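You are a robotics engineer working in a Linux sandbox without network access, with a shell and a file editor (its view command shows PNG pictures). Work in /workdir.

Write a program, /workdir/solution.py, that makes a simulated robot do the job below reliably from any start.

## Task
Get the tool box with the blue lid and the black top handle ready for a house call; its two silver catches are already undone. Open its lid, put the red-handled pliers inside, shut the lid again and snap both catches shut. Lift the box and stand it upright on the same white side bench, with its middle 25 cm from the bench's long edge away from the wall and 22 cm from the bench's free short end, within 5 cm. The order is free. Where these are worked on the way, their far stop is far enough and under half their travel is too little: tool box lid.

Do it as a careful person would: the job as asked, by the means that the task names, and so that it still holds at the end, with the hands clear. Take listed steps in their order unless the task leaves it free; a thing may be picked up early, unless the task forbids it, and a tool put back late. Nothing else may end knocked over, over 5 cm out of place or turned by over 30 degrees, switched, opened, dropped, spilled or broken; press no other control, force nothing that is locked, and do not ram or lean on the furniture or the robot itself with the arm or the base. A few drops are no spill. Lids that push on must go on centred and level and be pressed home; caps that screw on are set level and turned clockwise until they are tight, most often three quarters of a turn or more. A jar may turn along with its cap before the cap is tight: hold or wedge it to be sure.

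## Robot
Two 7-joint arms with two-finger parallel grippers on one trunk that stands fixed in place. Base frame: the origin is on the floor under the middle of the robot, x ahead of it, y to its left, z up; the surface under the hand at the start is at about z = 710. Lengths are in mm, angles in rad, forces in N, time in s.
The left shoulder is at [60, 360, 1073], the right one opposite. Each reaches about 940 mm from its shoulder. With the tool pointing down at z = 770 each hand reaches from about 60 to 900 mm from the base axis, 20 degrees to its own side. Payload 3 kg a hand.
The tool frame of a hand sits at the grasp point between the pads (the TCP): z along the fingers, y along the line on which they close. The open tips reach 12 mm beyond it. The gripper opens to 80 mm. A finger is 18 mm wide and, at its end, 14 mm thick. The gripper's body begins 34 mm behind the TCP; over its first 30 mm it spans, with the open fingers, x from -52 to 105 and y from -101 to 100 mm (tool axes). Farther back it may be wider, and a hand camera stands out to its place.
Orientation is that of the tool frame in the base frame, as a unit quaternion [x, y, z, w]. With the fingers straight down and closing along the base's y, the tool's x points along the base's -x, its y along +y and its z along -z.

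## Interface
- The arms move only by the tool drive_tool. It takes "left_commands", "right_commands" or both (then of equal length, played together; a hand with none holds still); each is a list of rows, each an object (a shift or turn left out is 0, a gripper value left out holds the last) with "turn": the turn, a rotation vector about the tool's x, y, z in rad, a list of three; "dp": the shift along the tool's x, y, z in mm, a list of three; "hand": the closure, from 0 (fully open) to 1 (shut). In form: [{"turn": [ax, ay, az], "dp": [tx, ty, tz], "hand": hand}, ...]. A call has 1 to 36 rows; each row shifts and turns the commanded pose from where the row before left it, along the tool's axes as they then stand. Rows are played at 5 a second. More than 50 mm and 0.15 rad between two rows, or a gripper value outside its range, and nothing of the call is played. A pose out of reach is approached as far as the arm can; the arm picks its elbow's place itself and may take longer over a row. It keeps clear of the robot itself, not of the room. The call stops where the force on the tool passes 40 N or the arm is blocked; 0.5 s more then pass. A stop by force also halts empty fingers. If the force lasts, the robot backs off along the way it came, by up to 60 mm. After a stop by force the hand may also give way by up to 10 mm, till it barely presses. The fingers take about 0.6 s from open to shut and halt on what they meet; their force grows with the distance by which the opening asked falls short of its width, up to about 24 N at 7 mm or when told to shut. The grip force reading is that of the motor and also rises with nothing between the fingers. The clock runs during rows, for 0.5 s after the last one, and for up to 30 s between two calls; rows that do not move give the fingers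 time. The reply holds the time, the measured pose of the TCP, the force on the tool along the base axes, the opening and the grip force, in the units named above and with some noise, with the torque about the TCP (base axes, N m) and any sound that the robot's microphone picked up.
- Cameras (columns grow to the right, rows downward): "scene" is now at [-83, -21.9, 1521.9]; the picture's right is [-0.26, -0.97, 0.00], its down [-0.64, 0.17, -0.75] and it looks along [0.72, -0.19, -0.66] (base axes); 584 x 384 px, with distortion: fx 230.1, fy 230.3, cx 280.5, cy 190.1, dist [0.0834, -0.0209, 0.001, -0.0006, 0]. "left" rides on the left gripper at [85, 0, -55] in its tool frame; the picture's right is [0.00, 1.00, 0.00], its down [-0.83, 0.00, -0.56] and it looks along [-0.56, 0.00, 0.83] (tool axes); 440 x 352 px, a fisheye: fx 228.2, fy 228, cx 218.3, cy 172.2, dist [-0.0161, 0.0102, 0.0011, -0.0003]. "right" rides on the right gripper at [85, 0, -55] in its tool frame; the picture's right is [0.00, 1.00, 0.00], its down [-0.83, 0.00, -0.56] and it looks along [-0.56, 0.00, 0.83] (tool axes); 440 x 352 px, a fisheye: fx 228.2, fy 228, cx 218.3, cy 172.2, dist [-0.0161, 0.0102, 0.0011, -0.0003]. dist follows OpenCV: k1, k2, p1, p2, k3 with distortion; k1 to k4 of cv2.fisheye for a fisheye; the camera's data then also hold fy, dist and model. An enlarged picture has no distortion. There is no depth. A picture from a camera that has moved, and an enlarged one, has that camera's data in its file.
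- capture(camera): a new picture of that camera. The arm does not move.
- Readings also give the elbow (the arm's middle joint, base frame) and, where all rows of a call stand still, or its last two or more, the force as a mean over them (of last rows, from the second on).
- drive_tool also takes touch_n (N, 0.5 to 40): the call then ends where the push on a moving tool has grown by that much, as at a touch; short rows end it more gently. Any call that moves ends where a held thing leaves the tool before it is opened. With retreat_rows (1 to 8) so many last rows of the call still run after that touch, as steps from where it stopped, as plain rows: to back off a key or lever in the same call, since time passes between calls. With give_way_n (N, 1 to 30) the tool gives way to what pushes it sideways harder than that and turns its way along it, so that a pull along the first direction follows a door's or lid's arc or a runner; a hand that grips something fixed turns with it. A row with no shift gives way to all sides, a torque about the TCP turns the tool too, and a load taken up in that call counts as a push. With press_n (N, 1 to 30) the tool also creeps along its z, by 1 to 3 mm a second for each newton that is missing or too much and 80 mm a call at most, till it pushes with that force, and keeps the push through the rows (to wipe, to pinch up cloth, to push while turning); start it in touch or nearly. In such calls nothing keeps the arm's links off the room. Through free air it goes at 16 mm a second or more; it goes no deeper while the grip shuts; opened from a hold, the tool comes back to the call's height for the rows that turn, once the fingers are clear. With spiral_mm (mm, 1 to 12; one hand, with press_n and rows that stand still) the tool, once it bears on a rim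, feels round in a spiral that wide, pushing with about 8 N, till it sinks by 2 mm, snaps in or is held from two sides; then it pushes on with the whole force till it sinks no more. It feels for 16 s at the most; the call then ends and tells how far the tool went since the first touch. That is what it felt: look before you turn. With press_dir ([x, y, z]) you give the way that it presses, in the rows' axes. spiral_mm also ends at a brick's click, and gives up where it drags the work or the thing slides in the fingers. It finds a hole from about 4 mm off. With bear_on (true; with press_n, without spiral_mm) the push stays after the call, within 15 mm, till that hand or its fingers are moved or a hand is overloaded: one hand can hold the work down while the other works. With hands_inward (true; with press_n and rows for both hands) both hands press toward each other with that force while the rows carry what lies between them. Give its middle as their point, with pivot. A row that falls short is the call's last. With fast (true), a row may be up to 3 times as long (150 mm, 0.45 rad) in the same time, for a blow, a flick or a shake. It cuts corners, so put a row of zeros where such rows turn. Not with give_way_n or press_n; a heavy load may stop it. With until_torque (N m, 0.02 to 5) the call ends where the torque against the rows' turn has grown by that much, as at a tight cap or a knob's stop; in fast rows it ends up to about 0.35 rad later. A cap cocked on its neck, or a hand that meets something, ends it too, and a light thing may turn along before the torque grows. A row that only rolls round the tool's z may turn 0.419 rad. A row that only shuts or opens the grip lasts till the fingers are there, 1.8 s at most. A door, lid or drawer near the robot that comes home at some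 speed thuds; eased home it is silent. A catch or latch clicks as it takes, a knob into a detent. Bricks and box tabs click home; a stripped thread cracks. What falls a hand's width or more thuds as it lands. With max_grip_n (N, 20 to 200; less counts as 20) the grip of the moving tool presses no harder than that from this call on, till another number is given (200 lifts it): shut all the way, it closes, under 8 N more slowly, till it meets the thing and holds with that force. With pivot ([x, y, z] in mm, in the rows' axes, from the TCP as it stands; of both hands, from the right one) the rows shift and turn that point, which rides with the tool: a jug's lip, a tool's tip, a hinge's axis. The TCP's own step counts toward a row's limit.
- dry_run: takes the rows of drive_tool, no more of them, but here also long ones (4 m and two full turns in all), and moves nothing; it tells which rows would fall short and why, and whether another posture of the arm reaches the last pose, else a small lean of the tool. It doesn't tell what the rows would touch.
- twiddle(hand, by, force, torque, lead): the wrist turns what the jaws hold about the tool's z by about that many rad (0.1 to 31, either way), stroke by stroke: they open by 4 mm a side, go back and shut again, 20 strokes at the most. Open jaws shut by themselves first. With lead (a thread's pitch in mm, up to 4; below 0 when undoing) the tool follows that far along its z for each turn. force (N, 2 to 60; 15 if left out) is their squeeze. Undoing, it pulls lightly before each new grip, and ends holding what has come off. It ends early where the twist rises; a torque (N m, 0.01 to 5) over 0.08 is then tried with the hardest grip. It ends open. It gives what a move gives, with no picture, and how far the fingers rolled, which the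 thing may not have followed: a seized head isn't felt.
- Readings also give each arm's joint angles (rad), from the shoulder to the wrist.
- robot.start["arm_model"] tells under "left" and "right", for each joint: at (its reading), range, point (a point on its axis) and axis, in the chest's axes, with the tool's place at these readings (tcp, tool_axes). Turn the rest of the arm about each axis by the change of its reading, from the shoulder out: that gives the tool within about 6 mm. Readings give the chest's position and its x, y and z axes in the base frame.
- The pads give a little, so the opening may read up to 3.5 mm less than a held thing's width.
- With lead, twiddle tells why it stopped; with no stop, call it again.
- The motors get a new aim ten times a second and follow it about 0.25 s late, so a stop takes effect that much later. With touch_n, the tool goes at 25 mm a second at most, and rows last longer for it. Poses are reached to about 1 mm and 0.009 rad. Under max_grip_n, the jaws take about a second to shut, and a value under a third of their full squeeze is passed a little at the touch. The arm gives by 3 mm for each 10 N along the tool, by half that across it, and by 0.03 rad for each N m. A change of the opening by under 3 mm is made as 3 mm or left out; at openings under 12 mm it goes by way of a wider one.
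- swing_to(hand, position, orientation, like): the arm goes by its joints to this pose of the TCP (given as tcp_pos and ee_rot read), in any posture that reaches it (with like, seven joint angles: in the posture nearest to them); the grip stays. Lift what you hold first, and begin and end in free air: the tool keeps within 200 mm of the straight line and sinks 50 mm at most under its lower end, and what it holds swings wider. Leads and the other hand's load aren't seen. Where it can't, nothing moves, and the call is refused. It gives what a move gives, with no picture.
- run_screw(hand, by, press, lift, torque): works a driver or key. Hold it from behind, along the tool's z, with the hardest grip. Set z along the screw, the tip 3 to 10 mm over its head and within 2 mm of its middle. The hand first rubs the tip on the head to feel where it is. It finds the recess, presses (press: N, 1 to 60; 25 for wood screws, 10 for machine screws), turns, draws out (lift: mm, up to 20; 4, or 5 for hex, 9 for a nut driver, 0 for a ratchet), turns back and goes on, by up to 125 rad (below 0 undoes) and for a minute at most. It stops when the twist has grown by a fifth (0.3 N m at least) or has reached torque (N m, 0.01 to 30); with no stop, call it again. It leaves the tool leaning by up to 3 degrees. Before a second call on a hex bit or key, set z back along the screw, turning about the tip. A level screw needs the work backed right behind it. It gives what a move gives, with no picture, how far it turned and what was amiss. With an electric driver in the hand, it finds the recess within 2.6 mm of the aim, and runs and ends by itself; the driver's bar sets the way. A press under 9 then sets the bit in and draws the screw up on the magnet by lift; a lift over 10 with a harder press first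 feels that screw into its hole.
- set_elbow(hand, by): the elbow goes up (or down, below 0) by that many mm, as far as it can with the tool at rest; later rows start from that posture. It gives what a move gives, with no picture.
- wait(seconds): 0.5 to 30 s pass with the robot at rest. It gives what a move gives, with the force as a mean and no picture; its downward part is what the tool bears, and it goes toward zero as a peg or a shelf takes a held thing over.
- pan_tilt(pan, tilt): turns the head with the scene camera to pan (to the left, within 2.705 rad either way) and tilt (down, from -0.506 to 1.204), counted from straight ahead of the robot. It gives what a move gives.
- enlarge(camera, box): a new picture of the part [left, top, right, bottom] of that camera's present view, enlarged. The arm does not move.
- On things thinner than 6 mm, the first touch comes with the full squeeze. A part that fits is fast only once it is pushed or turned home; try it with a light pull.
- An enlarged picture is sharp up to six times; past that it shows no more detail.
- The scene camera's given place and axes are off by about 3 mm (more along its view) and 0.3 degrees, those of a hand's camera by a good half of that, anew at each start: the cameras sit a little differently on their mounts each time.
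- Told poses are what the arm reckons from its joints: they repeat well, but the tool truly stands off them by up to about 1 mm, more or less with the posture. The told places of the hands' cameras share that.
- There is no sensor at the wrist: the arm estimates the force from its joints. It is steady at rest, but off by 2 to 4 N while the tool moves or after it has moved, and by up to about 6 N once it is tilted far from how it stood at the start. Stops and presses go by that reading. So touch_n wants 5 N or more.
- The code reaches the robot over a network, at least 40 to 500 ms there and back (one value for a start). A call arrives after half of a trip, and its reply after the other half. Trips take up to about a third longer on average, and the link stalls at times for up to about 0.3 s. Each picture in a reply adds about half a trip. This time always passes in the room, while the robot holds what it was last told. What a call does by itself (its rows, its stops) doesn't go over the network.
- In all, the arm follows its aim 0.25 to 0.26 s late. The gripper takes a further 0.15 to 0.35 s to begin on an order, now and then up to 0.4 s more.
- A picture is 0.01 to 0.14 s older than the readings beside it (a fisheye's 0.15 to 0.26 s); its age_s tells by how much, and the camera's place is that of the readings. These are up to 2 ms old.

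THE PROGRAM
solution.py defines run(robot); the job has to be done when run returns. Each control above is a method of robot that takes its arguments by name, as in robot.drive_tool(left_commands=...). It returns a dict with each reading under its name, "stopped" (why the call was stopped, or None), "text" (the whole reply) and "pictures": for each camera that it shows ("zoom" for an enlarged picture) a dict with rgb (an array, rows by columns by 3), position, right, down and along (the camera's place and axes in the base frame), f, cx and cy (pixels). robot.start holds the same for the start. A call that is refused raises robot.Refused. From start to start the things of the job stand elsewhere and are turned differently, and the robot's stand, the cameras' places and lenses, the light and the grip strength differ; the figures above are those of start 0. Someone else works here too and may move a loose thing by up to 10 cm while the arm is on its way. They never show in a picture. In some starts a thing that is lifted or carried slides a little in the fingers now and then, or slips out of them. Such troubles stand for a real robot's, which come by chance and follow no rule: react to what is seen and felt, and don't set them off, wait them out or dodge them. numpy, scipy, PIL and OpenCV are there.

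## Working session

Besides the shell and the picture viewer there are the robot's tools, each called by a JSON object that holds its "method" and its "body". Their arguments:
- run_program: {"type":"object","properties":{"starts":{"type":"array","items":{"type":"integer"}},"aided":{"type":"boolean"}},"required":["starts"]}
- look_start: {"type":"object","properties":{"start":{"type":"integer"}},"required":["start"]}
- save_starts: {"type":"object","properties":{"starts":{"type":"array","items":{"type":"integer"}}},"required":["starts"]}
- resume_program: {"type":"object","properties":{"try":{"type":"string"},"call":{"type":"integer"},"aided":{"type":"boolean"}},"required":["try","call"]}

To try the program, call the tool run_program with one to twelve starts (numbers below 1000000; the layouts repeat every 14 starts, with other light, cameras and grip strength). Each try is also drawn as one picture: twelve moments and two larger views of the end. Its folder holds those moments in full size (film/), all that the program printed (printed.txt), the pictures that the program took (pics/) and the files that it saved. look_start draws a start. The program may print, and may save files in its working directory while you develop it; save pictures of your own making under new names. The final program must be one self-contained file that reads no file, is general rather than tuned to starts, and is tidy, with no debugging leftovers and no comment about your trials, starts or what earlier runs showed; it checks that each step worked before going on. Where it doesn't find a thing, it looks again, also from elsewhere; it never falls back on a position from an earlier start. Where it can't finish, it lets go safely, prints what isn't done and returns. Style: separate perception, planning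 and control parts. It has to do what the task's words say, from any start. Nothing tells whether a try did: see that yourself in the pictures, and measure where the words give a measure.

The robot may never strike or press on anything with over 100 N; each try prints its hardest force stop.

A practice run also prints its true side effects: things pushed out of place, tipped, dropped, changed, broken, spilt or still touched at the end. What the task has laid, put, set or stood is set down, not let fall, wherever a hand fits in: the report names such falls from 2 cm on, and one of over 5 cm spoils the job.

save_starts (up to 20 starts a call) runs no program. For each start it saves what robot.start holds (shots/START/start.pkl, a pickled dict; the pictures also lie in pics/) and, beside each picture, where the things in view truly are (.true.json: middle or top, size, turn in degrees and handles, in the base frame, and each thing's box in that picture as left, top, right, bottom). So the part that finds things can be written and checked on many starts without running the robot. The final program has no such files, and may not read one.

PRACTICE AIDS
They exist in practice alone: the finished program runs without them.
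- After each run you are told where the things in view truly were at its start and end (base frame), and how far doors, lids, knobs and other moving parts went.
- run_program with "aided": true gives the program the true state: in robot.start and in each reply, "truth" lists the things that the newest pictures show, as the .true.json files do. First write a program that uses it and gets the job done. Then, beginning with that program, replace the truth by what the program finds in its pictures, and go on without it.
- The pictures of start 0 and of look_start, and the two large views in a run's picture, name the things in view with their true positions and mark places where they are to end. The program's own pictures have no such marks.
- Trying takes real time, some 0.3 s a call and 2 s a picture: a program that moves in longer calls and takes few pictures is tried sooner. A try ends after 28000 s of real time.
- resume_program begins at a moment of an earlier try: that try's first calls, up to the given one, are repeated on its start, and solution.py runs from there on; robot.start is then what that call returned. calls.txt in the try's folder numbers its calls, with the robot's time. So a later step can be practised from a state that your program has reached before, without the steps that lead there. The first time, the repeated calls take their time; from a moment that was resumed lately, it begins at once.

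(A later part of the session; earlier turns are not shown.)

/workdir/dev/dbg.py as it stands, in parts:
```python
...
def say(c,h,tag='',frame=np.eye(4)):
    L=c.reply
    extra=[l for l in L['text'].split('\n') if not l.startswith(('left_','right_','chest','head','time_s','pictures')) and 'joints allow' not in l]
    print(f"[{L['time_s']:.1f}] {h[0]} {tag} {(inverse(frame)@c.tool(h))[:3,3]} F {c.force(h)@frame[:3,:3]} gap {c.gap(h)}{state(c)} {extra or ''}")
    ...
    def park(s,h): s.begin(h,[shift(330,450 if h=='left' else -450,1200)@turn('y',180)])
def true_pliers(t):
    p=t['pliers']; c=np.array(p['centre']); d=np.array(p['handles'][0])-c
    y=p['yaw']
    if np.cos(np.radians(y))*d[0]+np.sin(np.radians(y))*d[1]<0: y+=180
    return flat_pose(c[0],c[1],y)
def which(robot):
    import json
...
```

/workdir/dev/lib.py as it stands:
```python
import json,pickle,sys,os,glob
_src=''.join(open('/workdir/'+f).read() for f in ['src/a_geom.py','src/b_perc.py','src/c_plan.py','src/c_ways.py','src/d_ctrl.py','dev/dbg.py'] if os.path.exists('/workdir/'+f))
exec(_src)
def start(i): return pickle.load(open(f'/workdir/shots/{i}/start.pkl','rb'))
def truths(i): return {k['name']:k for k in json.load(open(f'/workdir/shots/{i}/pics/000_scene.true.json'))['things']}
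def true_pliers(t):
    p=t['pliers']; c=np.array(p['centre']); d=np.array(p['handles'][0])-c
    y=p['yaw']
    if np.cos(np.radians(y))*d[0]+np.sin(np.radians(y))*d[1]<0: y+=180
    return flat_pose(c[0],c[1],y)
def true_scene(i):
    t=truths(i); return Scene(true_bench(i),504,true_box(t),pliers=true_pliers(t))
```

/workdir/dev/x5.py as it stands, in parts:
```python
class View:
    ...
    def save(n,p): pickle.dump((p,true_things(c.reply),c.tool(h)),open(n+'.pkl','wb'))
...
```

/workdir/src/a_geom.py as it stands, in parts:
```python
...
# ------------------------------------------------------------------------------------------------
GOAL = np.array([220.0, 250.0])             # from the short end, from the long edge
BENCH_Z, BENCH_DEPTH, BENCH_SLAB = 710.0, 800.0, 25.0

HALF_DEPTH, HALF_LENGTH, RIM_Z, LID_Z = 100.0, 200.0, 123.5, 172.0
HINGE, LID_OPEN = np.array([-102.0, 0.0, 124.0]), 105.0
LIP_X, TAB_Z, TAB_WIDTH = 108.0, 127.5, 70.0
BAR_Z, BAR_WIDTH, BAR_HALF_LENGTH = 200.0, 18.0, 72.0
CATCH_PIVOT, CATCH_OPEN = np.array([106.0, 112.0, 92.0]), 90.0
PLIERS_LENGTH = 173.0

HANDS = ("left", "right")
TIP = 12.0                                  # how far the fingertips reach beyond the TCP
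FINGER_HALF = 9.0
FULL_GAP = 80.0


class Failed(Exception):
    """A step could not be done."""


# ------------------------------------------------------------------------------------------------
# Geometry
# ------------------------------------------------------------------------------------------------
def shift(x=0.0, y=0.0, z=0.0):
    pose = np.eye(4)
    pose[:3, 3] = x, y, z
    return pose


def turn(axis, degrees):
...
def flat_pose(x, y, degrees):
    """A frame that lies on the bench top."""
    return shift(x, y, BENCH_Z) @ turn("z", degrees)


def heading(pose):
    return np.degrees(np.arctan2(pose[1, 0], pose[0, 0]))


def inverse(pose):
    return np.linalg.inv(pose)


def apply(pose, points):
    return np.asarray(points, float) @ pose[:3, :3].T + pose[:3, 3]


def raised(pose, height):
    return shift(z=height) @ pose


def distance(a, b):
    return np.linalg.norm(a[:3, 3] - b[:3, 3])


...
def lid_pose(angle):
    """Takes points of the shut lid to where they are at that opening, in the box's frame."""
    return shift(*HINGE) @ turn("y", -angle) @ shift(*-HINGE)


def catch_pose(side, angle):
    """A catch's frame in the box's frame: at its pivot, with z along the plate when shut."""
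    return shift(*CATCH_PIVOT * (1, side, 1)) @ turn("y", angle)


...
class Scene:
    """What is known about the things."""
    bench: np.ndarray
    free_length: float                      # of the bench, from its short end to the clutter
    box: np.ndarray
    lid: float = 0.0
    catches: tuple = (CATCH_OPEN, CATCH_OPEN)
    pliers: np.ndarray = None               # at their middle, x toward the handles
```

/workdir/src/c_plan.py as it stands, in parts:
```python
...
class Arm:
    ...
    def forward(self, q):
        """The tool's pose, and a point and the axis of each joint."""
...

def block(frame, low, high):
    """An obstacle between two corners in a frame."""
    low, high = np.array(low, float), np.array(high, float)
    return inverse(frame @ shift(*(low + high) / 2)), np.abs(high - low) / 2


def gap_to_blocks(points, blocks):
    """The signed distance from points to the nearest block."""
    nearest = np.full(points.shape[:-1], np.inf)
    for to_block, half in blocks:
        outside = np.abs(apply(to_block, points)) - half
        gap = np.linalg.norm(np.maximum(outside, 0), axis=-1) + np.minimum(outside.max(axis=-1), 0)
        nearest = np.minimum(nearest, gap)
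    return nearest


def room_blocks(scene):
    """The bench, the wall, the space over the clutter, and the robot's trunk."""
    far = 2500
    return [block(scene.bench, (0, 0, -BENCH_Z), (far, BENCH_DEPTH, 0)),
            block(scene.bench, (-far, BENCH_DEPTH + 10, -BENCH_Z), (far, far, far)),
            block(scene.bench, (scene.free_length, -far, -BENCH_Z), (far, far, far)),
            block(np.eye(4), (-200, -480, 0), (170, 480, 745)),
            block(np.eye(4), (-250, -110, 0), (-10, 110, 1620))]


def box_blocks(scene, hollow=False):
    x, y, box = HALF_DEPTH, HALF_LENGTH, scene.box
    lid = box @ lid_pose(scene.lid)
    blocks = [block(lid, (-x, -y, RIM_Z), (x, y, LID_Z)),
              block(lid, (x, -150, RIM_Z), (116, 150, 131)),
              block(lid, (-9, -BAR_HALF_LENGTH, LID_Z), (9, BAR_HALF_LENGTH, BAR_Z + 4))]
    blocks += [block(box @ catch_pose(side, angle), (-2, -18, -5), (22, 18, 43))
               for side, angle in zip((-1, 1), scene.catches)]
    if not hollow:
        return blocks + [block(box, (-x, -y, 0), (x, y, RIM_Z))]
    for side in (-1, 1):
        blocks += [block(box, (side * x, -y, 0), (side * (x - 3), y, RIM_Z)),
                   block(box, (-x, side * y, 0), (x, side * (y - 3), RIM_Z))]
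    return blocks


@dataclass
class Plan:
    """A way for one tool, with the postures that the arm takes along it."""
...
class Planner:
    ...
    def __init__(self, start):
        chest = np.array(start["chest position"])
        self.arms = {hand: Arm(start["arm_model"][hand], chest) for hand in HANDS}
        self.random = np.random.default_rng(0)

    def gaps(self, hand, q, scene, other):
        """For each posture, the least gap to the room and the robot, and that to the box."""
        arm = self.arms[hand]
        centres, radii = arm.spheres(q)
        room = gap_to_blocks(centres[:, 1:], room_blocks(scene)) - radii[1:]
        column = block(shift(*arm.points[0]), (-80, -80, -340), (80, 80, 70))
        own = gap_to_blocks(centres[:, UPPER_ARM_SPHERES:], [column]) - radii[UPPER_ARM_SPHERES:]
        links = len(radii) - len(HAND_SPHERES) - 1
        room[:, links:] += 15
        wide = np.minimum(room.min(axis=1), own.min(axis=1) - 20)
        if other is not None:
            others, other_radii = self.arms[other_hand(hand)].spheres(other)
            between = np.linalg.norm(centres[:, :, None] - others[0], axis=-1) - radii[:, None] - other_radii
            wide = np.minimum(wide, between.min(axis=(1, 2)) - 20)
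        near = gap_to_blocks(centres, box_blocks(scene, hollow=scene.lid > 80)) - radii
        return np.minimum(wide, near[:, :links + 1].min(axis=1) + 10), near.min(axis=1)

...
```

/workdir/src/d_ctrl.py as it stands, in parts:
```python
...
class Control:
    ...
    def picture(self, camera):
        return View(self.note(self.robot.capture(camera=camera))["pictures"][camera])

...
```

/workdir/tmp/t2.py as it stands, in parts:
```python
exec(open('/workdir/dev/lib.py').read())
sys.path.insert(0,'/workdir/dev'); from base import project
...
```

View /workdir/tmp/v.png

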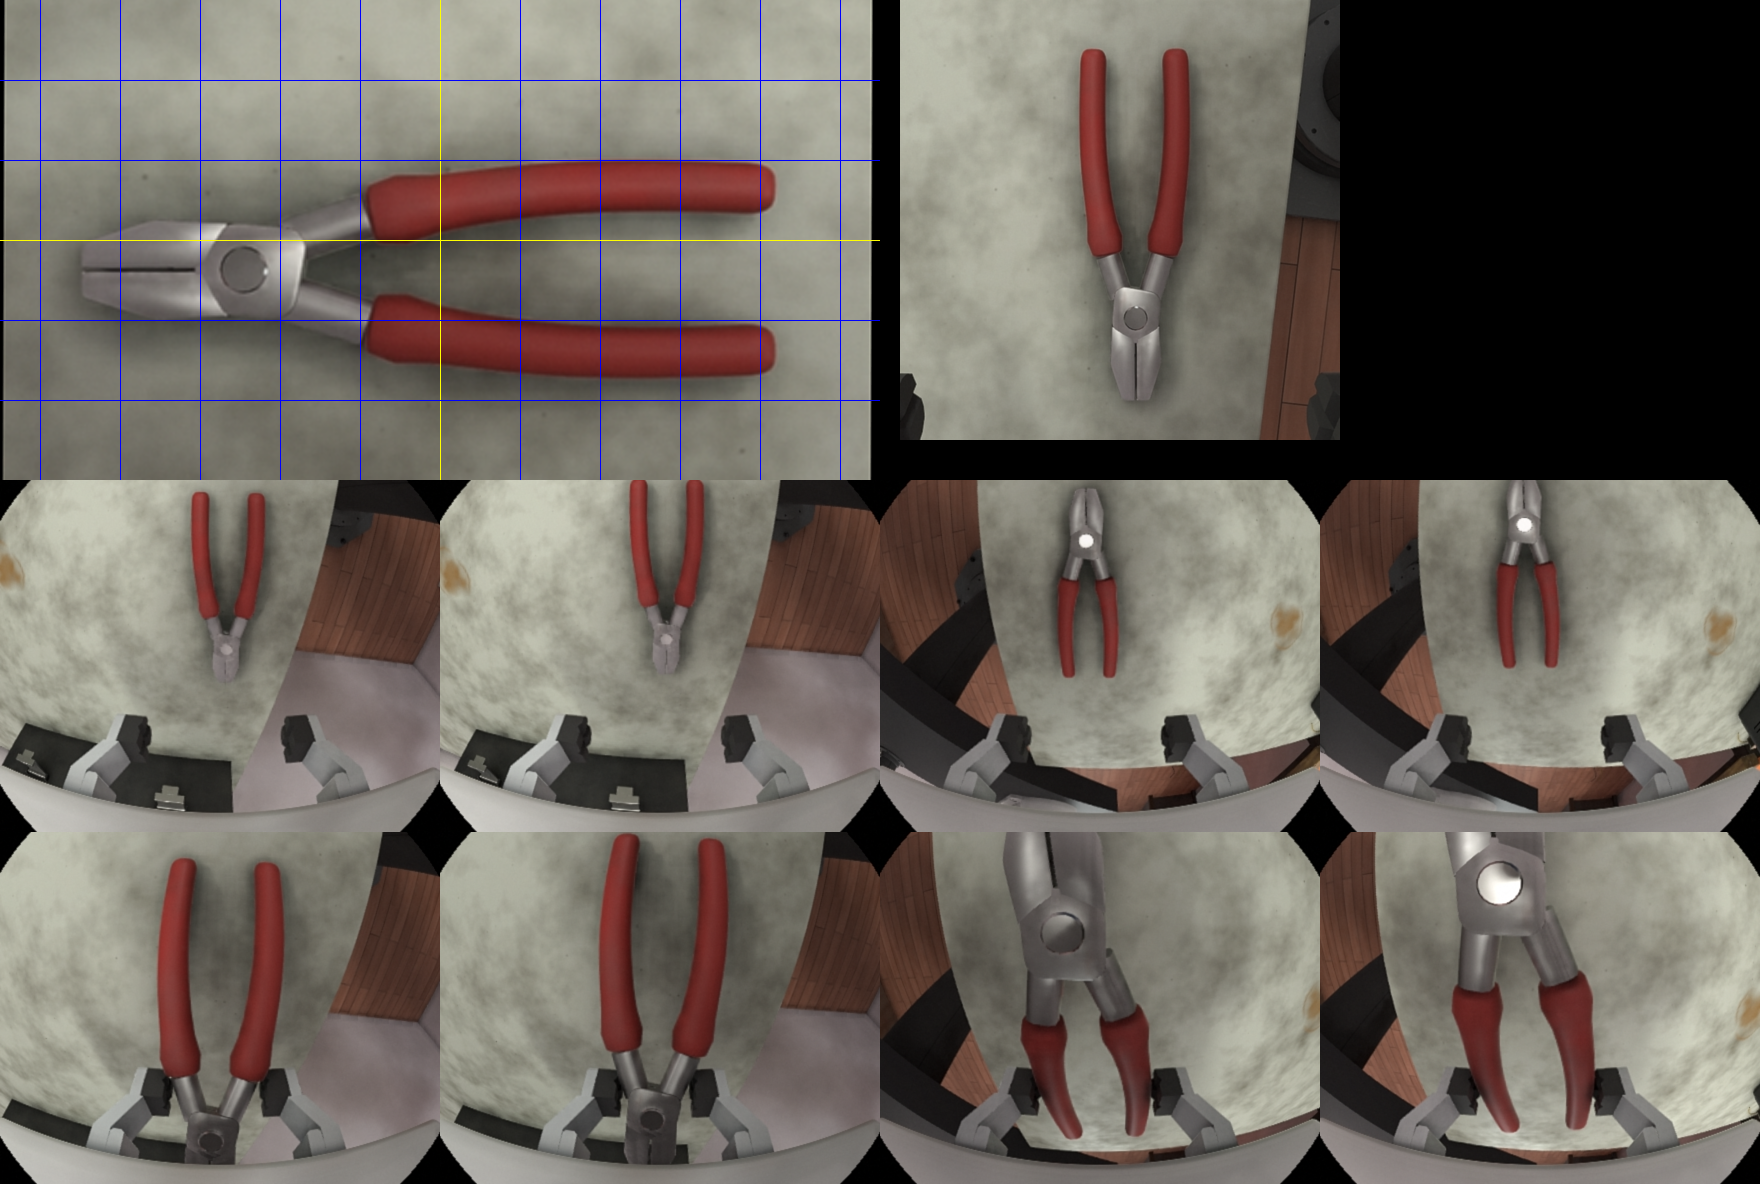

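```bash
cd /workdir; python3 - <<'EOF'
s=open('src/a_geom.py').read()
a=s.index("GOAL = np.array"); b=s.index("class Failed")
s=s[:a]+'''GOAL = np.array([220.0, 250.0])             # from the short end, from the long edge
BENCH_Z, BENCH_DEPTH, BENCH_SLAB = 710.0, 800.0, 25.0
WALL_Y = BENCH_DEPTH + 10

HALF_DEPTH, HALF_LENGTH, FLOOR_Z, RIM_Z, LID_Z = 100.0, 200.0, 3.0, 123.5, 173.0
HINGE, LID_OPEN = np.array([-102.0, 0.0, 124.0]), 105.0
TAB, TAB_WIDTH = np.array([112.0, 0.0, 127.5]), 70.0
BAR_Z, BAR_WIDTH, BAR_HALF_LENGTH = 200.0, 18.0, 72.0
CATCH_PIVOT, CATCH_WIDTH, CATCH_OPEN = np.array([106.0, 112.0, 92.0]), 36.0, 90.0
SIDES = (-1, 1)

# Spheres that make up the pliers, which lie along x with the head first: x, y, z, radius.
ALONG_HANDLE = np.linspace(-9, 81, 46)
PLIERS_HANDLES = np.vstack([np.column_stack([
    ALONG_HANDLE, side * np.interp(ALONG_HANDLE, (-9, 3, 23, 43), (15.3, 16.6, 19.4, 20.7)),
    np.full(46, 8.0), np.interp(ALONG_HANDLE, (-7, 3, 23), (7.8, 7.0, 6.3))]) for side in SIDES])
PLIERS_BULK = np.vstack([PLIERS_HANDLES[::9], [(-80, 0, 8, 7), (-62, 0, 8, 12), (-42, 0, 8, 12)]])
PLIERS_WIDTH = 54.0

HANDS = ("left", "right")
TIP = 13.0                                  # how far the fingertips reach beyond the TCP
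FULL_GAP = 80.0


'''+s[b:]
s=s.replace('''    catches: tuple = (CATCH_OPEN, CATCH_OPEN)
    pliers: np.ndarray = None               # at their middle, x toward the handles
''','''    catches: tuple = (CATCH_OPEN, CATCH_OPEN)
    pliers: np.ndarray = None               # under their middle, x toward the handles
    load: np.ndarray = None                 # the pliers' pose in the tool's frame, while held

    def catch(self, side):
        return self.catches[SIDES.index(side)]

    def with_catch(self, side, angle):
        return replace(self, catches=tuple(angle if each == side else self.catch(each) for each in SIDES))


def block(frame, low, high):
    """A cuboid between two corners in a frame, as the pose of its middle and its half sizes."""
    low, high = np.array(low, float), np.array(high, float)
    return frame @ shift(*(low + high) / 2), np.abs(high - low) / 2


def box_parts(scene):
    """The tool box as a list of (colour, block), its body first."""
    x, y, lid = HALF_DEPTH, HALF_LENGTH, scene.box @ lid_pose(scene.lid)
    parts = [("dark", block(scene.box, (-x, -y, 0), (x, y, RIM_Z))),
             ("blue", block(lid, (-x, -y, RIM_Z), (x, y, LID_Z))),
             ("blue", block(lid, (x, -149, 124), (108, 149, 131))),
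             ("blue", block(lid, (108, -TAB_WIDTH / 2, 124), (116, TAB_WIDTH / 2, 131))),
             ("dark", block(lid, (-9, -BAR_HALF_LENGTH, BAR_Z - 4), (9, BAR_HALF_LENGTH, BAR_Z + 4)))]
    for side in SIDES:
        catch = scene.box @ catch_pose(side, scene.catch(side))
        parts += [("dark", block(lid, (-8.5, side * 61, LID_Z), (8.5, side * 71, BAR_Z - 4))),
                  ("silver", block(catch, (6, -18, 0), (9, 18, 43))),
                  ("silver", block(catch, (-1, -18, 40), (6, 18, 43))),
                  ("silver", block(catch, (9, -10, 40), (22, 10, 43)))]
    return parts
''')
open('src/a_geom.py','w').write(s)

s=open('src/c_plan.py').read()
a=s.index("def block(frame"); b=s.index("def gap_to_blocks")
s=s[:a]+s[b:]
s=s.replace("""    for to_block, half in blocks:
        outside = np.abs(apply(to_block, points)) - half""","""    for pose, half in blocks:
        outside = np.abs((points - pose[:3, 3]) @ pose[:3, :3]) - half""")
s=s.replace("(-far, BENCH_DEPTH + 10, -BENCH_Z)","(-far, WALL_Y, -BENCH_Z)")
a=s.index("def box_blocks"); b=s.index("@dataclass\nclass Plan")
s=s[:a]+'''def box_blocks(scene):
    """The tool box; with its lid open it is hollow."""
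    blocks = [part for _, part in box_parts(scene)]
    if scene.lid < 75:
        return blocks
    x, y = HALF_DEPTH, HALF_LENGTH
    for side in SIDES:
        blocks += [block(scene.box, (side * x, -y, 0), (side * (x - 3), y, RIM_Z)),
                   block(scene.box, (-x, side * y, 0), (x, side * (y - 3), RIM_Z))]
    return blocks[1:]


'''+s[b:]
s=s.replace('''        near = gap_to_blocks(centres, box_blocks(scene, hollow=scene.lid > 80)) - radii
        return''','''        if scene.load is not None:
            tool = arm.forward(q)[0] @ scene.load
            load = PLIERS_BULK[:, :3] @ tool[:, :3, :3].transpose(0, 2, 1) + tool[:, None, :3, 3]
            centres, radii = np.concatenate([centres, load], axis=1), np.r_[radii, PLIERS_BULK[:, 3]]
        near = gap_to_blocks(centres, box_blocks(scene) + room_blocks(scene)[1:3]) - radii
        return''')
open('src/c_plan.py','w').write(s)
EOF
cat > src/b_perc.py <<'EOF'
# ------------------------------------------------------------------------------------------------
# Perception
# ------------------------------------------------------------------------------------------------
def blueness(rgb):
    return (rgb[..., 2] - rgb[..., 0]) / (rgb.sum(axis=-1) + 30)


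def redness(rgb):
    red, green, blue = np.moveaxis(rgb, -1, 0)
    return (red - green - np.maximum(green - blue, 0)) / (red + green + blue + 30)


BLUE, RED = 0.115, 0.2


class View:
    """A picture with its camera, and the blocks of the robot that stand in front of the things."""

    def __init__(self, picture, screens=()):
        self.rgb = picture["rgb"].astype(np.float32)
        self.size = np.array(self.rgb.shape[1::-1])
        self.origin = np.array(picture["position"], float)
        self.axes = np.array([picture[axis] for axis in ("right", "down", "along")], float)
        self.focal = np.array([picture["f"], picture.get("fy", picture["f"])], float)
        self.centre = np.array([picture["cx"], picture["cy"]], float)
        self.fisheye = picture.get("model") == "fisheye"
        self.dist = np.array(picture.get("dist", np.zeros(5)), float)
        self.screens = list(screens)

    def project(self, points):
        x, y, z = np.moveaxis((points - self.origin) @ self.axes.T, -1, 0)
        if self.fisheye:
            radius = np.hypot(x, y) + 1e-9
            angle = np.minimum(np.arctan2(radius, z), 1.6)
            scale = angle * np.polyval([*self.dist[::-1], 1], angle ** 2) / radius
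            x, y = x * scale, y * scale
        else:
            z = np.maximum(z, np.hypot(x, y) / 2 + 1e-9)
            x, y = x / z, y / z
            k1, k2, p1, p2, k3 = self.dist
            r2 = x * x + y * y
            scale = np.polyval([k3, k2, k1, 1], r2) + 2 * p1 * y + 2 * p2 * x
            x, y = x * scale + p2 * r2, y * scale + p1 * r2
        return np.stack([x, y], axis=-1) * self.focal + self.centre

    def rays(self, pixels):
        flat = ((pixels - self.centre) / self.focal).reshape(-1, 2)
        if self.fisheye:
            angle = radius = np.linalg.norm(flat, axis=1) + 1e-9
            for _ in range(6):
                angle = radius / np.polyval([*self.dist[::-1], 1], np.minimum(angle, 1.6) ** 2)
            rays = np.column_stack([flat * (np.sin(angle) / radius)[:, None], np.cos(angle)])
        else:
            flat = cv2.undistortPoints(flat[:, None], np.eye(3), self.dist)[:, 0]
            rays = np.column_stack([flat, np.ones(len(flat))])
        rays = rays @ self.axes
        return (rays / np.linalg.norm(rays, axis=1, keepdims=True)).reshape(*pixels.shape[:-1], 3)

    def on_level(self, pixels, height):
        """Where the pixels' rays meet a level plane that high over the bench."""
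        rays = self.rays(pixels)
        return self.origin + rays * (BENCH_Z + height - self.origin[2]) / np.minimum(rays[..., 2:], -1e-3)

    def shows(self, pixels, border=3):
        inside = ((pixels > border) & (pixels < self.size - 1 - border)).all(axis=-1)
        if self.fisheye:
            inside &= np.linalg.norm(pixels - self.centre, axis=-1) < 0.555 * self.size[0] - border
        return inside

    def colours(self, pixels):
        where = [pixels[..., 1], pixels[..., 0]]
        return np.stack([map_coordinates(self.rgb[..., i], where, order=1, mode="nearest") for i in range(3)], -1)

    def first_hits(self, rays, blocks):
        """For each ray, the index of the first block that it meets, or -1, and the distance."""
        index, depth = np.full(rays.shape[:-1], -1), np.full(rays.shape[:-1], np.inf)
        for i, (pose, half) in enumerate(blocks):
            eye, way = (self.origin - pose[:3, 3]) @ pose[:3, :3], rays @ pose[:3, :3] + 1e-12
            low, high = (-half - eye) / way, (half - eye) / way
            enter, leave = np.minimum(low, high).max(axis=-1), np.maximum(low, high).min(axis=-1)
            hit = (0 < enter) & (enter < leave) & (enter < depth)
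            index[hit], depth[hit] = i, enter[hit]
        return index, depth

    def frame_round(self, points):
        """The part of the picture to enlarge so that it holds the points."""
        pixels = self.project(points)
        low, high = pixels.min(axis=0), pixels.max(axis=0)
        half = self.size / 2 * np.clip(((high - low + 20) / self.size).max(), 1 / 6, 1)
        middle = np.clip((low + high) / 2, half, self.size - half)
        return [int(value) for value in (*(middle - half), *(middle + half))]


def hand_screens(tool, gap):
    """A hand's body and fingers, as its own camera has them in view."""
    return [block(tool, (-30, -105, -100), (26, 105, -33))] + [
        block(tool, (-12, side * (gap / 2 - 1), low), (12, side * (gap / 2 + width), high))
        for side in SIDES for low, high, width in ((-34, -6, 29), (-6, TIP + 2, 20))]


def corners(part):
    pose, half = part
    return apply(pose, half * np.array(list(itertools.product(SIDES, repeat=3))))


def blobs(mask, smallest):
    """The connected parts of a mask as arrays of pixels, the largest first."""
    count, labels, stats, _ = cv2.connectedComponentsWithStats(mask.astype(np.uint8))
    order = sorted(range(1, count), key=lambda i: -stats[i, cv2.CC_STAT_AREA])
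    return [np.argwhere(labels == i)[:, ::-1] for i in order if stats[i, cv2.CC_STAT_AREA] >= smallest]


# ---- The bench
def top_view(view, frame, xs, ys):
    """The points of a grid in a frame's plane, indexed by x and y, and their colours."""
    points = apply(frame, np.stack(np.meshgrid(xs, ys, [0.0], indexing="ij"), axis=-1)[:, :, 0])
    pixels = view.project(points)
    return points, view.colours(pixels) * view.shows(pixels)[..., None]


def paleness(rgb):
    """High on the bench top, low on the brown floor and on dark things."""
    return np.maximum(rgb[..., 1] - 2.5 * np.maximum(rgb[..., 0] - rgb[..., 1], 0), 0)


def find_bench(view, box):
    """The bench's frame, from the pale square corner that has the box within it; or None."""
    step, length = 4.0, 90
    grid = np.arange(-1000, 400, step)
    reach = int(BENCH_DEPTH / step)

    def best_corner(angle):
        frame = flat_pose(*box[:2, 3], angle)
        pale = paleness(top_view(view, raised(frame, -BENCH_SLAB / 2), grid, grid)[1])
        pale = np.minimum(pale / (np.percentile(pale[170:330, 170:330], 85) + 1), 0.8)
        edges = []
        for image in (pale, pale.T):
            step_up = np.zeros_like(image)
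            step_up[2:-2] = image[3:-1] + image[4:] - image[1:-3] - image[:-4]
            sums = np.cumsum(step_up, axis=1)
            edges.append(np.maximum(np.roll(sums, -length, axis=1) - sums, 0) / (2 * length))
        score = np.sqrt(edges[0] * edges[1].T)[:240, 240 - reach + 15:240]
        i, j = np.unravel_index(score.argmax(), score.shape)
        return score[i, j], angle, frame @ shift(grid[i], grid[j + 240 - reach + 15])

    outward = np.degrees(np.arctan2(box[1, 3], box[0, 3]))
    best = max((best_corner(outward + angle) for angle in range(-120, 30, 3)), key=lambda found: found[0])
    best = max((best_corner(best[1] + angle) for angle in np.arange(-2.5, 2.6, 0.5)), key=lambda found: found[0])
    return best[2] if best[0] > 0.25 else None


def find_free_length(view, scene):
    """How far from its short end the bench is bare of dark things other than the box."""
    xs, ys = np.arange(30, 900, 3.0), np.arange(40, BENCH_DEPTH - 40, 3.0)
    points, colours = top_view(view, scene.bench, xs, ys)
    shade = [(pose, half + 12) for _, (pose, half) in box_parts(scene)]
    seen = view.first_hits(points - view.origin, shade)[0] < 0
    bright = colours.max(axis=-1)
    dark = seen & (bright < 0.42 * np.median(bright[:100][seen[:100]])) & (redness(colours) < RED / 2)
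    dark = cv2.morphologyEx(dark.astype(np.uint8), cv2.MORPH_OPEN, np.ones((14, 5), np.uint8))
    rows = np.flatnonzero(dark.any(axis=1))
    return xs[rows[0]] if len(rows) else xs[-1]


# ---- The box
def guess_box(view, lids, headings):
    """The box's pose and lid angle whose lid best covers a blue patch, or None."""
    blue = cv2.morphologyEx((blueness(cv2.blur(view.rgb, (3, 3))) > BLUE).astype(np.uint8),
                            cv2.MORPH_CLOSE, np.ones((5, 5), np.uint8))
    best, least = None, 0.3
    for patch in blobs(blue, 300)[:4]:
        hull = cv2.convexHull(patch.astype(np.float32))[:, 0]
        for lid, angle in itertools.product(lids, headings):
            part = block(turn("z", angle) @ lid_pose(lid), (-HALF_DEPTH, -HALF_LENGTH, RIM_Z),
                         (HALF_DEPTH, HALF_LENGTH, LID_Z))
            aim = view.on_level((hull.min(axis=0) + hull.max(axis=0)) / 2, part[0][2, 3])
            place = aim - part[0][:3, 3]
            for _ in range(3):
                outline = cv2.convexHull(view.project(corners(part) + place).astype(np.float32))[:, 0]
                place += aim - view.on_level((outline.min(axis=0) + outline.max(axis=0)) / 2, part[0][2, 3])
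            common = cv2.intersectConvexConvex(hull, outline)[0]
            misfit = 1 - common / (cv2.contourArea(hull) + cv2.contourArea(outline) - common)
            if misfit < least and np.hypot(*place[:2]) < 1300:
                best, least = (flat_pose(*place[:2], angle), lid), misfit
    return best


def outline_samples(view, scene, colours):
    """Points on the box's edges where one of the colours is seen to end.

    Gives each point's part, its place on that part, its normal in the picture, pointing out of
    the colour, and the colours on its inner and its outer side.
    """
    parts = box_parts(scene)
    owner, local, onward = [], [], []
    for i, (_, (_, half)) in enumerate(parts):
        for axis, (a, b) in itertools.product(range(3), itertools.product(SIDES, repeat=2)):
            spacing = 7.0 if i < 4 else 2.5
            count = int(2 * half[axis] / spacing)
            for along in (np.arange(count) + 0.5) / max(count, 1) * 2 - 1:
                owner.append(i)
                local.append(half * np.roll((along, a, b), axis))
                onward.append(np.eye(3)[axis])
    owner, local = np.array(owner), np.array(local)
    points = part_points(parts, owner, local)
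    pixels = view.project(points)
    tangent = view.project(part_points(parts, owner, local + onward)) - pixels
    normal = tangent[:, ::-1] * (1, -1) / (np.linalg.norm(tangent, axis=1, keepdims=True) + 1e-9)
    names = np.array([name for name, _ in parts] + ["robot"] * len(view.screens) + ["room"])
    blocks = [part for _, part in parts] + view.screens
    across = pixels[:, None] + normal[:, None] * np.array([-2.5, -0.4, 0.4, 2.5])[:, None]
    seen = names[view.first_hits(view.rays(across), blocks)[0]]
    depth = view.first_hits(points - view.origin, [(pose, half - 0.2) for pose, half in blocks])[1]
    good = ((depth > 1) & view.shows(pixels, 5) & (seen != "robot").all(axis=1)
            & (seen[:, 0] == seen[:, 1]) & (seen[:, 1] != seen[:, 2]) & (seen[:, 2] == seen[:, 3])
            & np.isin(np.array([name for name, _ in parts])[owner], colours))
    rank = {"blue": 0, "silver": 1, "dark": 2, "room": 3, "robot": 4}
    flip = np.array([rank[a] > rank[b] for a, b in seen[:, 1:3]])
    normal[flip], seen[flip] = -normal[flip], seen[flip, ::-1]
    return owner[good], local[good], normal[good], seen[good, 1], seen[good, 2]


def part_points(parts, owner, local):
    poses = np.array([pose for _, (pose, _) in parts])[owner]
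    return np.einsum("nij,nj->ni", poses[:, :3, :3], local) + poses[:, :3, 3]


def find_edges(view, pixels, normal, inner, outer, reach):
    """How far along its normal each expected edge lies, and which ones were found."""
    steps = np.arange(-reach - 2, reach + 2.1, 0.5)
    line = pixels[:, None] + normal[:, None] * steps[:, None]
    beside = normal[:, None, ::-1] * (1, -1)
    rgb = sum(view.colours(line + beside * offset) for offset in (-1, 0, 1)) / 3
    inside, outside = rgb[:, :-8], rgb[:, 8:]
    slope = np.linalg.norm(rgb[:, 5:-3] - rgb[:, 3:-5], axis=-1)
    ratio = (outside.sum(axis=-1) + 15) / (inside.sum(axis=-1) + 15)
    fits = np.select(
        [(inner == "blue")[:, None], (inner == "dark")[:, None], (outer == "dark")[:, None]],
        [(blueness(inside) > BLUE) & (blueness(outside) < 0.6 * blueness(inside)),
         (ratio > 1.4) & (blueness(inside) < BLUE), ratio < 0.8], False)
    fits &= view.shows(line[:, 4:-4])
    steps = steps[4:-4]
    best = np.argmax(fits * np.sqrt(slope) / (1 + (steps / reach) ** 2), axis=1)
    rows = np.arange(len(best))
    before, peak, after = (slope[rows, np.clip(best + i, 0, len(steps) - 1)] for i in (-1, 0, 1))
    fine = np.clip(0.25 * (after - before) / np.maximum(2 * peak - before - after, 1e-6), -0.5, 0.5)
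    return steps[best] + fine, fits[rows, best]


def fit_outline(view, vary, spread, colours, reaches):
    """Fits the scene that vary() makes of some numbers, each about its spread, to the picture.

    Gives the numbers and the share of the outline that was found where it should be.
    """
    numbers, share = np.zeros(len(spread)), 0.0
    for reach in reaches:
        owner, local, normal, inner, outer = outline_samples(view, vary(numbers), colours)
        if len(owner) < 15:
            return numbers, 0.0
        pixels = view.project(part_points(box_parts(vary(numbers)), owner, local))
        offset, found = find_edges(view, pixels, normal, inner, outer, reach)
        edges = pixels + normal * offset[:, None]

        def misses(numbers):
            placed = view.project(part_points(box_parts(vary(numbers)), owner, local))
            return np.sum((placed - edges) * normal, axis=1)[found]

        def residuals(numbers):
            miss, scale = misses(numbers), max(reach / 5, 0.7)
            robust = np.sign(miss) * np.sqrt(np.log1p((miss / scale) ** 2)) * scale
            return np.r_[robust * np.sqrt(60 / len(owner)), numbers / spread]

        numbers = least_squares(residuals, numbers, x_scale=spread, diff_step=None, max_nfev=15).x
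        sure = (inner == "blue") | (inner == "silver") & (outer == "dark")
        share = np.sum((np.abs(misses(numbers)) < 1.5)[sure[found]]) / max(sure.sum(), 15)
    return numbers, share


def fit_box(view, scene, reach=24):
    """The scene with the box and, if it is open, its lid as the picture has them; or None."""
    def vary(numbers):
        x, y, z, angle, lid = numbers
        return replace(scene, box=scene.box @ shift(x, y, z) @ turn("z", angle),
                       lid=scene.lid and scene.lid + lid)

    numbers, share = fit_outline(view, vary, np.array([15, 15, 2, 4, 10]), ("blue", "dark"),
                                 (reach, reach / 2, 5, 3))
    fit_box.last = numbers, share
    return vary(numbers * (1, 1, 0, 1, 1)) if share > 0.6 and abs(numbers[2]) < 8 else None


def front_contrast(view, box):
    """How much brighter the places of the open catches are than the side of the box beside them."""
    def brightness(y):
        spots = [(x, side * y + aside, 87) for x in (114, 120) for side in SIDES for aside in (-8, 0, 8)]
        return view.colours(view.project(apply(box, spots))).mean()
    return brightness(CATCH_PIVOT[1]) / (min(brightness(CATCH_PIVOT[1] + step) for step in (-50, 50)) + 5)


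def turned_to_catches(view, box):
    """The box's pose or its half turn: whichever has x toward the catches."""
    near, far = sorted((box, box @ turn("z", 180)), key=lambda pose: pose[:3, 0] @ (pose[:3, 3] - view.origin))
    return near if front_contrast(view, near) > 1.4 else far


def fit_catch(view, scene, side):
    """The angle at which a catch is seen, or None."""
    def fit(angle):
        numbers, share = fit_outline(view, lambda numbers: scene.with_catch(side, angle + numbers[0]),
                                     np.array([20.0]), ("silver",), (8, 4))
        return share, angle + numbers[0]
    share, angle = max(fit(angle) for angle in (2, 12, 25, 40, 56, 72, 88))
    return angle if share > 0.4 else None


# ---- The pliers
def red_outline(view, allowed):
    """Rays along the edge of the red patches that allowed() takes, from their pixels."""
    red = redness(cv2.GaussianBlur(view.rgb, (0, 0), 0.7)) > RED
    mask = np.zeros(red.shape, np.uint8)
    for patch in blobs(red, 12):
        if allowed(patch):
            mask[patch[:, 1], patch[:, 0]] = 1
    rows, columns = np.argwhere(mask[:, 1:] != mask[:, :-1]), np.argwhere(mask[1:] != mask[:-1])
    pixels = np.vstack([rows[:, ::-1] + (0.5, 0), columns[:, ::-1] + (0, 0.5)])
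    pixels = pixels[view.shows(pixels)][::1 + len(pixels) // 400]
    if len(pixels) < 30:
        return None
    rays = view.rays(pixels)
    return rays[view.first_hits(rays, view.screens)[0] < 0]


def fit_handles(view, rays, vary, spread):
    """Fits the pliers' pose that vary() makes of some numbers to the red outline.

    Gives the pose and how well it fits, from 0 to 1.
    """
    def misses(numbers):
        centres = apply(vary(numbers), PLIERS_HANDLES[:, :3]) - view.origin
        squared = np.sum(centres ** 2, axis=1) - (rays @ centres.T) ** 2
        return (np.sqrt(np.maximum(squared, 0)) - PLIERS_HANDLES[:, 3]).min(axis=1)

    numbers = np.zeros(len(spread))
    for scale in (6.0, 1.0):
        numbers = least_squares(lambda numbers: np.r_[misses(numbers), numbers / spread], numbers,
                                loss="cauchy", f_scale=scale, x_scale=spread, max_nfev=30).x
    pose = vary(numbers)
    centres = apply(pose, PLIERS_HANDLES[:, :3])
    pixels = view.project(centres)
    seen = view.shows(pixels) & (view.first_hits(centres - view.origin, view.screens)[1] > 1)
    covered = np.sum(redness(view.colours(pixels[seen])) > RED) / max(seen.sum(), 15)
    return pose, covered * np.mean(1 / (1 + (misses(numbers) / 2) ** 2))


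def red_spots(view, scene):
    """Places on the free part of the bench that are red, the largest first."""
    spots = []
    for patch in blobs(redness(view.rgb) > 0.8 * RED, 8):
        spot = view.on_level(patch.mean(axis=0), 8)
        x, y, _ = apply(inverse(scene.bench), spot)
        if -20 < x < scene.free_length and -20 < y < BENCH_DEPTH:
            spots.append(spot)
    return spots


def find_pliers(view, spot, within, height=0.0):
    """The pose of the pliers where they lie near a spot, that high over the bench; or None."""
    def lies_near(patch):
        places = view.on_level(patch.astype(float), height + 8)
        extent = np.ptp(places, axis=0).max()
        return np.linalg.norm(places.mean(axis=0)[:2] - spot[:2]) < within and 15 < extent < 150

    rays = red_outline(view, lies_near)
    if rays is None or len(rays) < 30:
        return None
    places = (view.origin + rays * (BENCH_Z + height + 8 - view.origin[2]) / rays[:, 2:])[:, :2]
    middle = np.median(places, axis=0)
    x, y = np.linalg.svd(places - middle, full_matrices=False)[2][0]
    fits = []
    for angle in np.degrees(np.arctan2(y, x)) + np.arange(0, 360, 90):
        guess = flat_pose(*middle, angle) @ shift(-36, 0, height)
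        fits.append(fit_handles(view, rays, lambda numbers: guess @ shift(*numbers[:3]) @ turn("z", numbers[3]),
                                np.array([50, 50, 0.5, 45])))
    pose, quality = max(fits, key=lambda fit: fit[1])
    find_pliers.last = sorted(round(fit[1], 2) for fit in fits)
    return flat_pose(*pose[:2, 3], heading(pose)) @ shift(z=height) if quality > 0.55 else None


def find_held_pliers(view, tool, load):
    """The pliers' pose in the tool's frame, starting from how they were taken; or None."""
    rays = red_outline(view, lambda patch: len(patch) > 250)
    if rays is None or len(rays) < 30:
        return None

    def vary(numbers):
        x, y, z, droop, swivel = numbers
        return tool @ shift(x, y, z) @ turn("y", droop) @ turn("z", swivel) @ load

    pose, quality = fit_handles(view, rays, vary, np.array([10, 2, 4, 15, 3]))
    find_held_pliers.last = quality
    return inverse(tool) @ pose if quality > 0.5 else None


EOF
python3 - <<'EOF'
s=open('/workdir/dev/dbg.py').read()
s=s.replace("    return flat_pose(c[0],c[1],y)\n","    return flat_pose(c[0],c[1],y)@shift(-3,-7.3)\n")
open('/workdir/dev/dbg.py','w').write(s)
s=open('/workdir/dev/lib.py').read()
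a=s.index("def true_pliers"); b=s.index("def true_scene")
open('/workdir/dev/lib.py','w').write(s[:a]+s[b:])
EOF
cat > tmp/t3.py <<'EOF'
exec(open('/workdir/dev/lib.py').read())
def err(a,b):
    r=inverse(a)@b; return f"{r[0,3]:6.1f}{r[1,3]:6.1f}{heading(r):7.1f}"
for i in range(14):
    st=start(i); T=true_scene(i); v=View(st['pictures']['scene']); t0=time.time()
    box,lid=guess_box(v,[0],range(0,180,5)); g=box; box=turned_to_catches(v,box); t1=time.time()
    sc=fit_box(v,Scene(None,0,box),8); t2=time.time()
    bench=find_bench(v,sc.box); t3=time.time()
    sc=replace(sc,bench=bench); sc.free_length=find_free_length(v,sc)
    sp=red_spots(v,sc); p=find_pliers(v,sp[0],70)
    print(i,'g',err(T.box,box),'fit',err(T.box,sc.box),f'{fit_box.last[1]:.2f} fc {front_contrast(v,sc.box):.1f}','bench',err(T.bench,bench),sc.free_length,len(sp),'pl',p is not None and err(T.pliers,p),find_pliers.last,np.diff([t0,t1,t2,t3,time.time()]))
EOF
python3 tmp/t3.py
```

```text
Traceback (most recent call last):
  File "/workdir/tmp/t3.py", line 11, in <module>
    print(i,'g',err(T.box,box),'fit',err(T.box,sc.box),f'{fit_box.last[1]:.2f} fc {front_contrast(v,sc.box):.1f}','bench',err(T.bench,bench),sc.free_length,len(sp),'pl',p is not None and err(T.pliers,p),find_pliers.last,np.diff([t0,t1,t2,t3,time.time()]))
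                                                                                                                                                                                                           ^^^^^^^^^^^^^^^^
AttributeError: 'function' object has no attribute 'last'
```

```bash
cd /workdir; sed -i 's/^for i in range(14):/find_pliers.last=None\nfor i in range(14):/' tmp/t3.py; python3 tmp/t3.py
```

```text
0 g   -0.6  -1.5   -2.3 fit   -0.2  -3.0   -0.1 0.89 fc 1.9 bench    0.9   0.7    0.2 513.0 2 pl False None [0.  0.2 1.4 0.1]Traceback (most recent call last):
  File "/workdir/tmp/t3.py", line 9, in <module>
    bench=find_bench(v,sc.box); t3=time.time()
                       ^^^^^^
AttributeError: 'NoneType' object has no attribute 'box'
```

```bash
cd /workdir; cat >> dev/lib.py <<'EOF'
from PIL import Image
def err(a,b):
    if b is None: return '       none        '
    r=inverse(a)@b; return f"{r[0,3]:6.1f}{r[1,3]:6.1f}{heading(r):7.1f}"
def overlay(v,sc,colours=("blue","dark"),k=3,reach=4):
    im=cv2.resize(v.rgb.astype(np.uint8),None,fx=k,fy=k,interpolation=cv2.INTER_CUBIC)
    o,l,n,a,b=outline_samples(v,sc,colours); px=v.project(part_points(box_parts(sc),o,l))
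    off,f=find_edges(v,px,n,a,b,reach)
    for p,q,ff,aa in zip(px,px+n*off[:,None],f,a):
        cv2.circle(im,tuple(np.round((p+.5)*k-.5).astype(int)),1,(255,255,0) if ff else (255,0,0),-1)
        if ff: cv2.circle(im,tuple(np.round((q+.5)*k-.5).astype(int)),1,(0,255,0),-1)
    return im
def show(ims,cols=3,out='/workdir/tmp/v.png'):
    w=max(i.shape[1] for i in ims);h=max(i.shape[0] for i in ims); cols=min(cols,len(ims))
    W=Image.new('RGB',(w*cols,h*((len(ims)+cols-1)//cols)))
    for k,i in enumerate(ims): W.paste(Image.fromarray(i),(w*(k%cols),h*(k//cols)))
    W.save(out)
EOF
cat > tmp/t3.py <<'EOF'
exec(open('/workdir/dev/lib.py').read())
find_pliers.last=None; ims=[]
for i in range(14):
    st=start(i); T=true_scene(i); v=View(st['pictures']['scene']); t0=time.time()
    box,lid=guess_box(v,[0],range(0,180,5)); g=box; box=turned_to_catches(v,box); t1=time.time()
    sc=fit_box(v,Scene(None,0,box),8); t2=time.time()
    if sc is None: 
        print('fail',fit_box.last); sc=Scene(None,0,box)
    if len(ims)<4 and i in (0,1,3,11):
        u,w=v.project(box[:3,3]+(0,0,90)).astype(int); ims.append(overlay(v,sc,k=5)[(w-65)*5:(w+65)*5,(u-85)*5:(u+85)*5])
    bench=find_bench(v,sc.box); t3=time.time()
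    sc=replace(sc,bench=bench); sc.free_length=find_free_length(v,sc)
    sp=red_spots(v,sc); p=find_pliers(v,sp[0],70)
    print(i,'g',err(T.box,box),'fit',err(T.box,sc.box),f'{fit_box.last[1]:.2f} fc {front_contrast(v,sc.box):.1f}','bench',err(T.bench,bench),sc.free_length,len(sp),'pl',err(T.pliers,p),find_pliers.last)
show(ims,2)
EOF
python3 tmp/t3.py
```

```text
0 g   -0.6  -1.5   -2.3 fit   -0.2  -3.0   -0.1 0.89 fc 1.9 bench    0.9   0.7    0.2 513.0 2 pl        none         None
fail (array([-11.8,  -3.9,   1.2,   0.1,   0. ]), np.float64(0.5942408376963351))
1 g    3.8   7.0    0.2 fit    3.8   7.0    0.2 0.59 fc 1.7 bench    6.1 -40.6   -0.3 513.0 2 pl        none         [np.float64(0.18), np.float64(0.24), np.float64(0.3), np.float64(0.45)]Traceback (most recent call last):
  File "/workdir/tmp/t3.py", line 5, in <module>
    box,lid=guess_box(v,[0],range(0,180,5)); g=box; box=turned_to_catches(v,box); t1=time.time()
    ^^^^^^^
TypeError: cannot unpack non-iterable NoneType object
```

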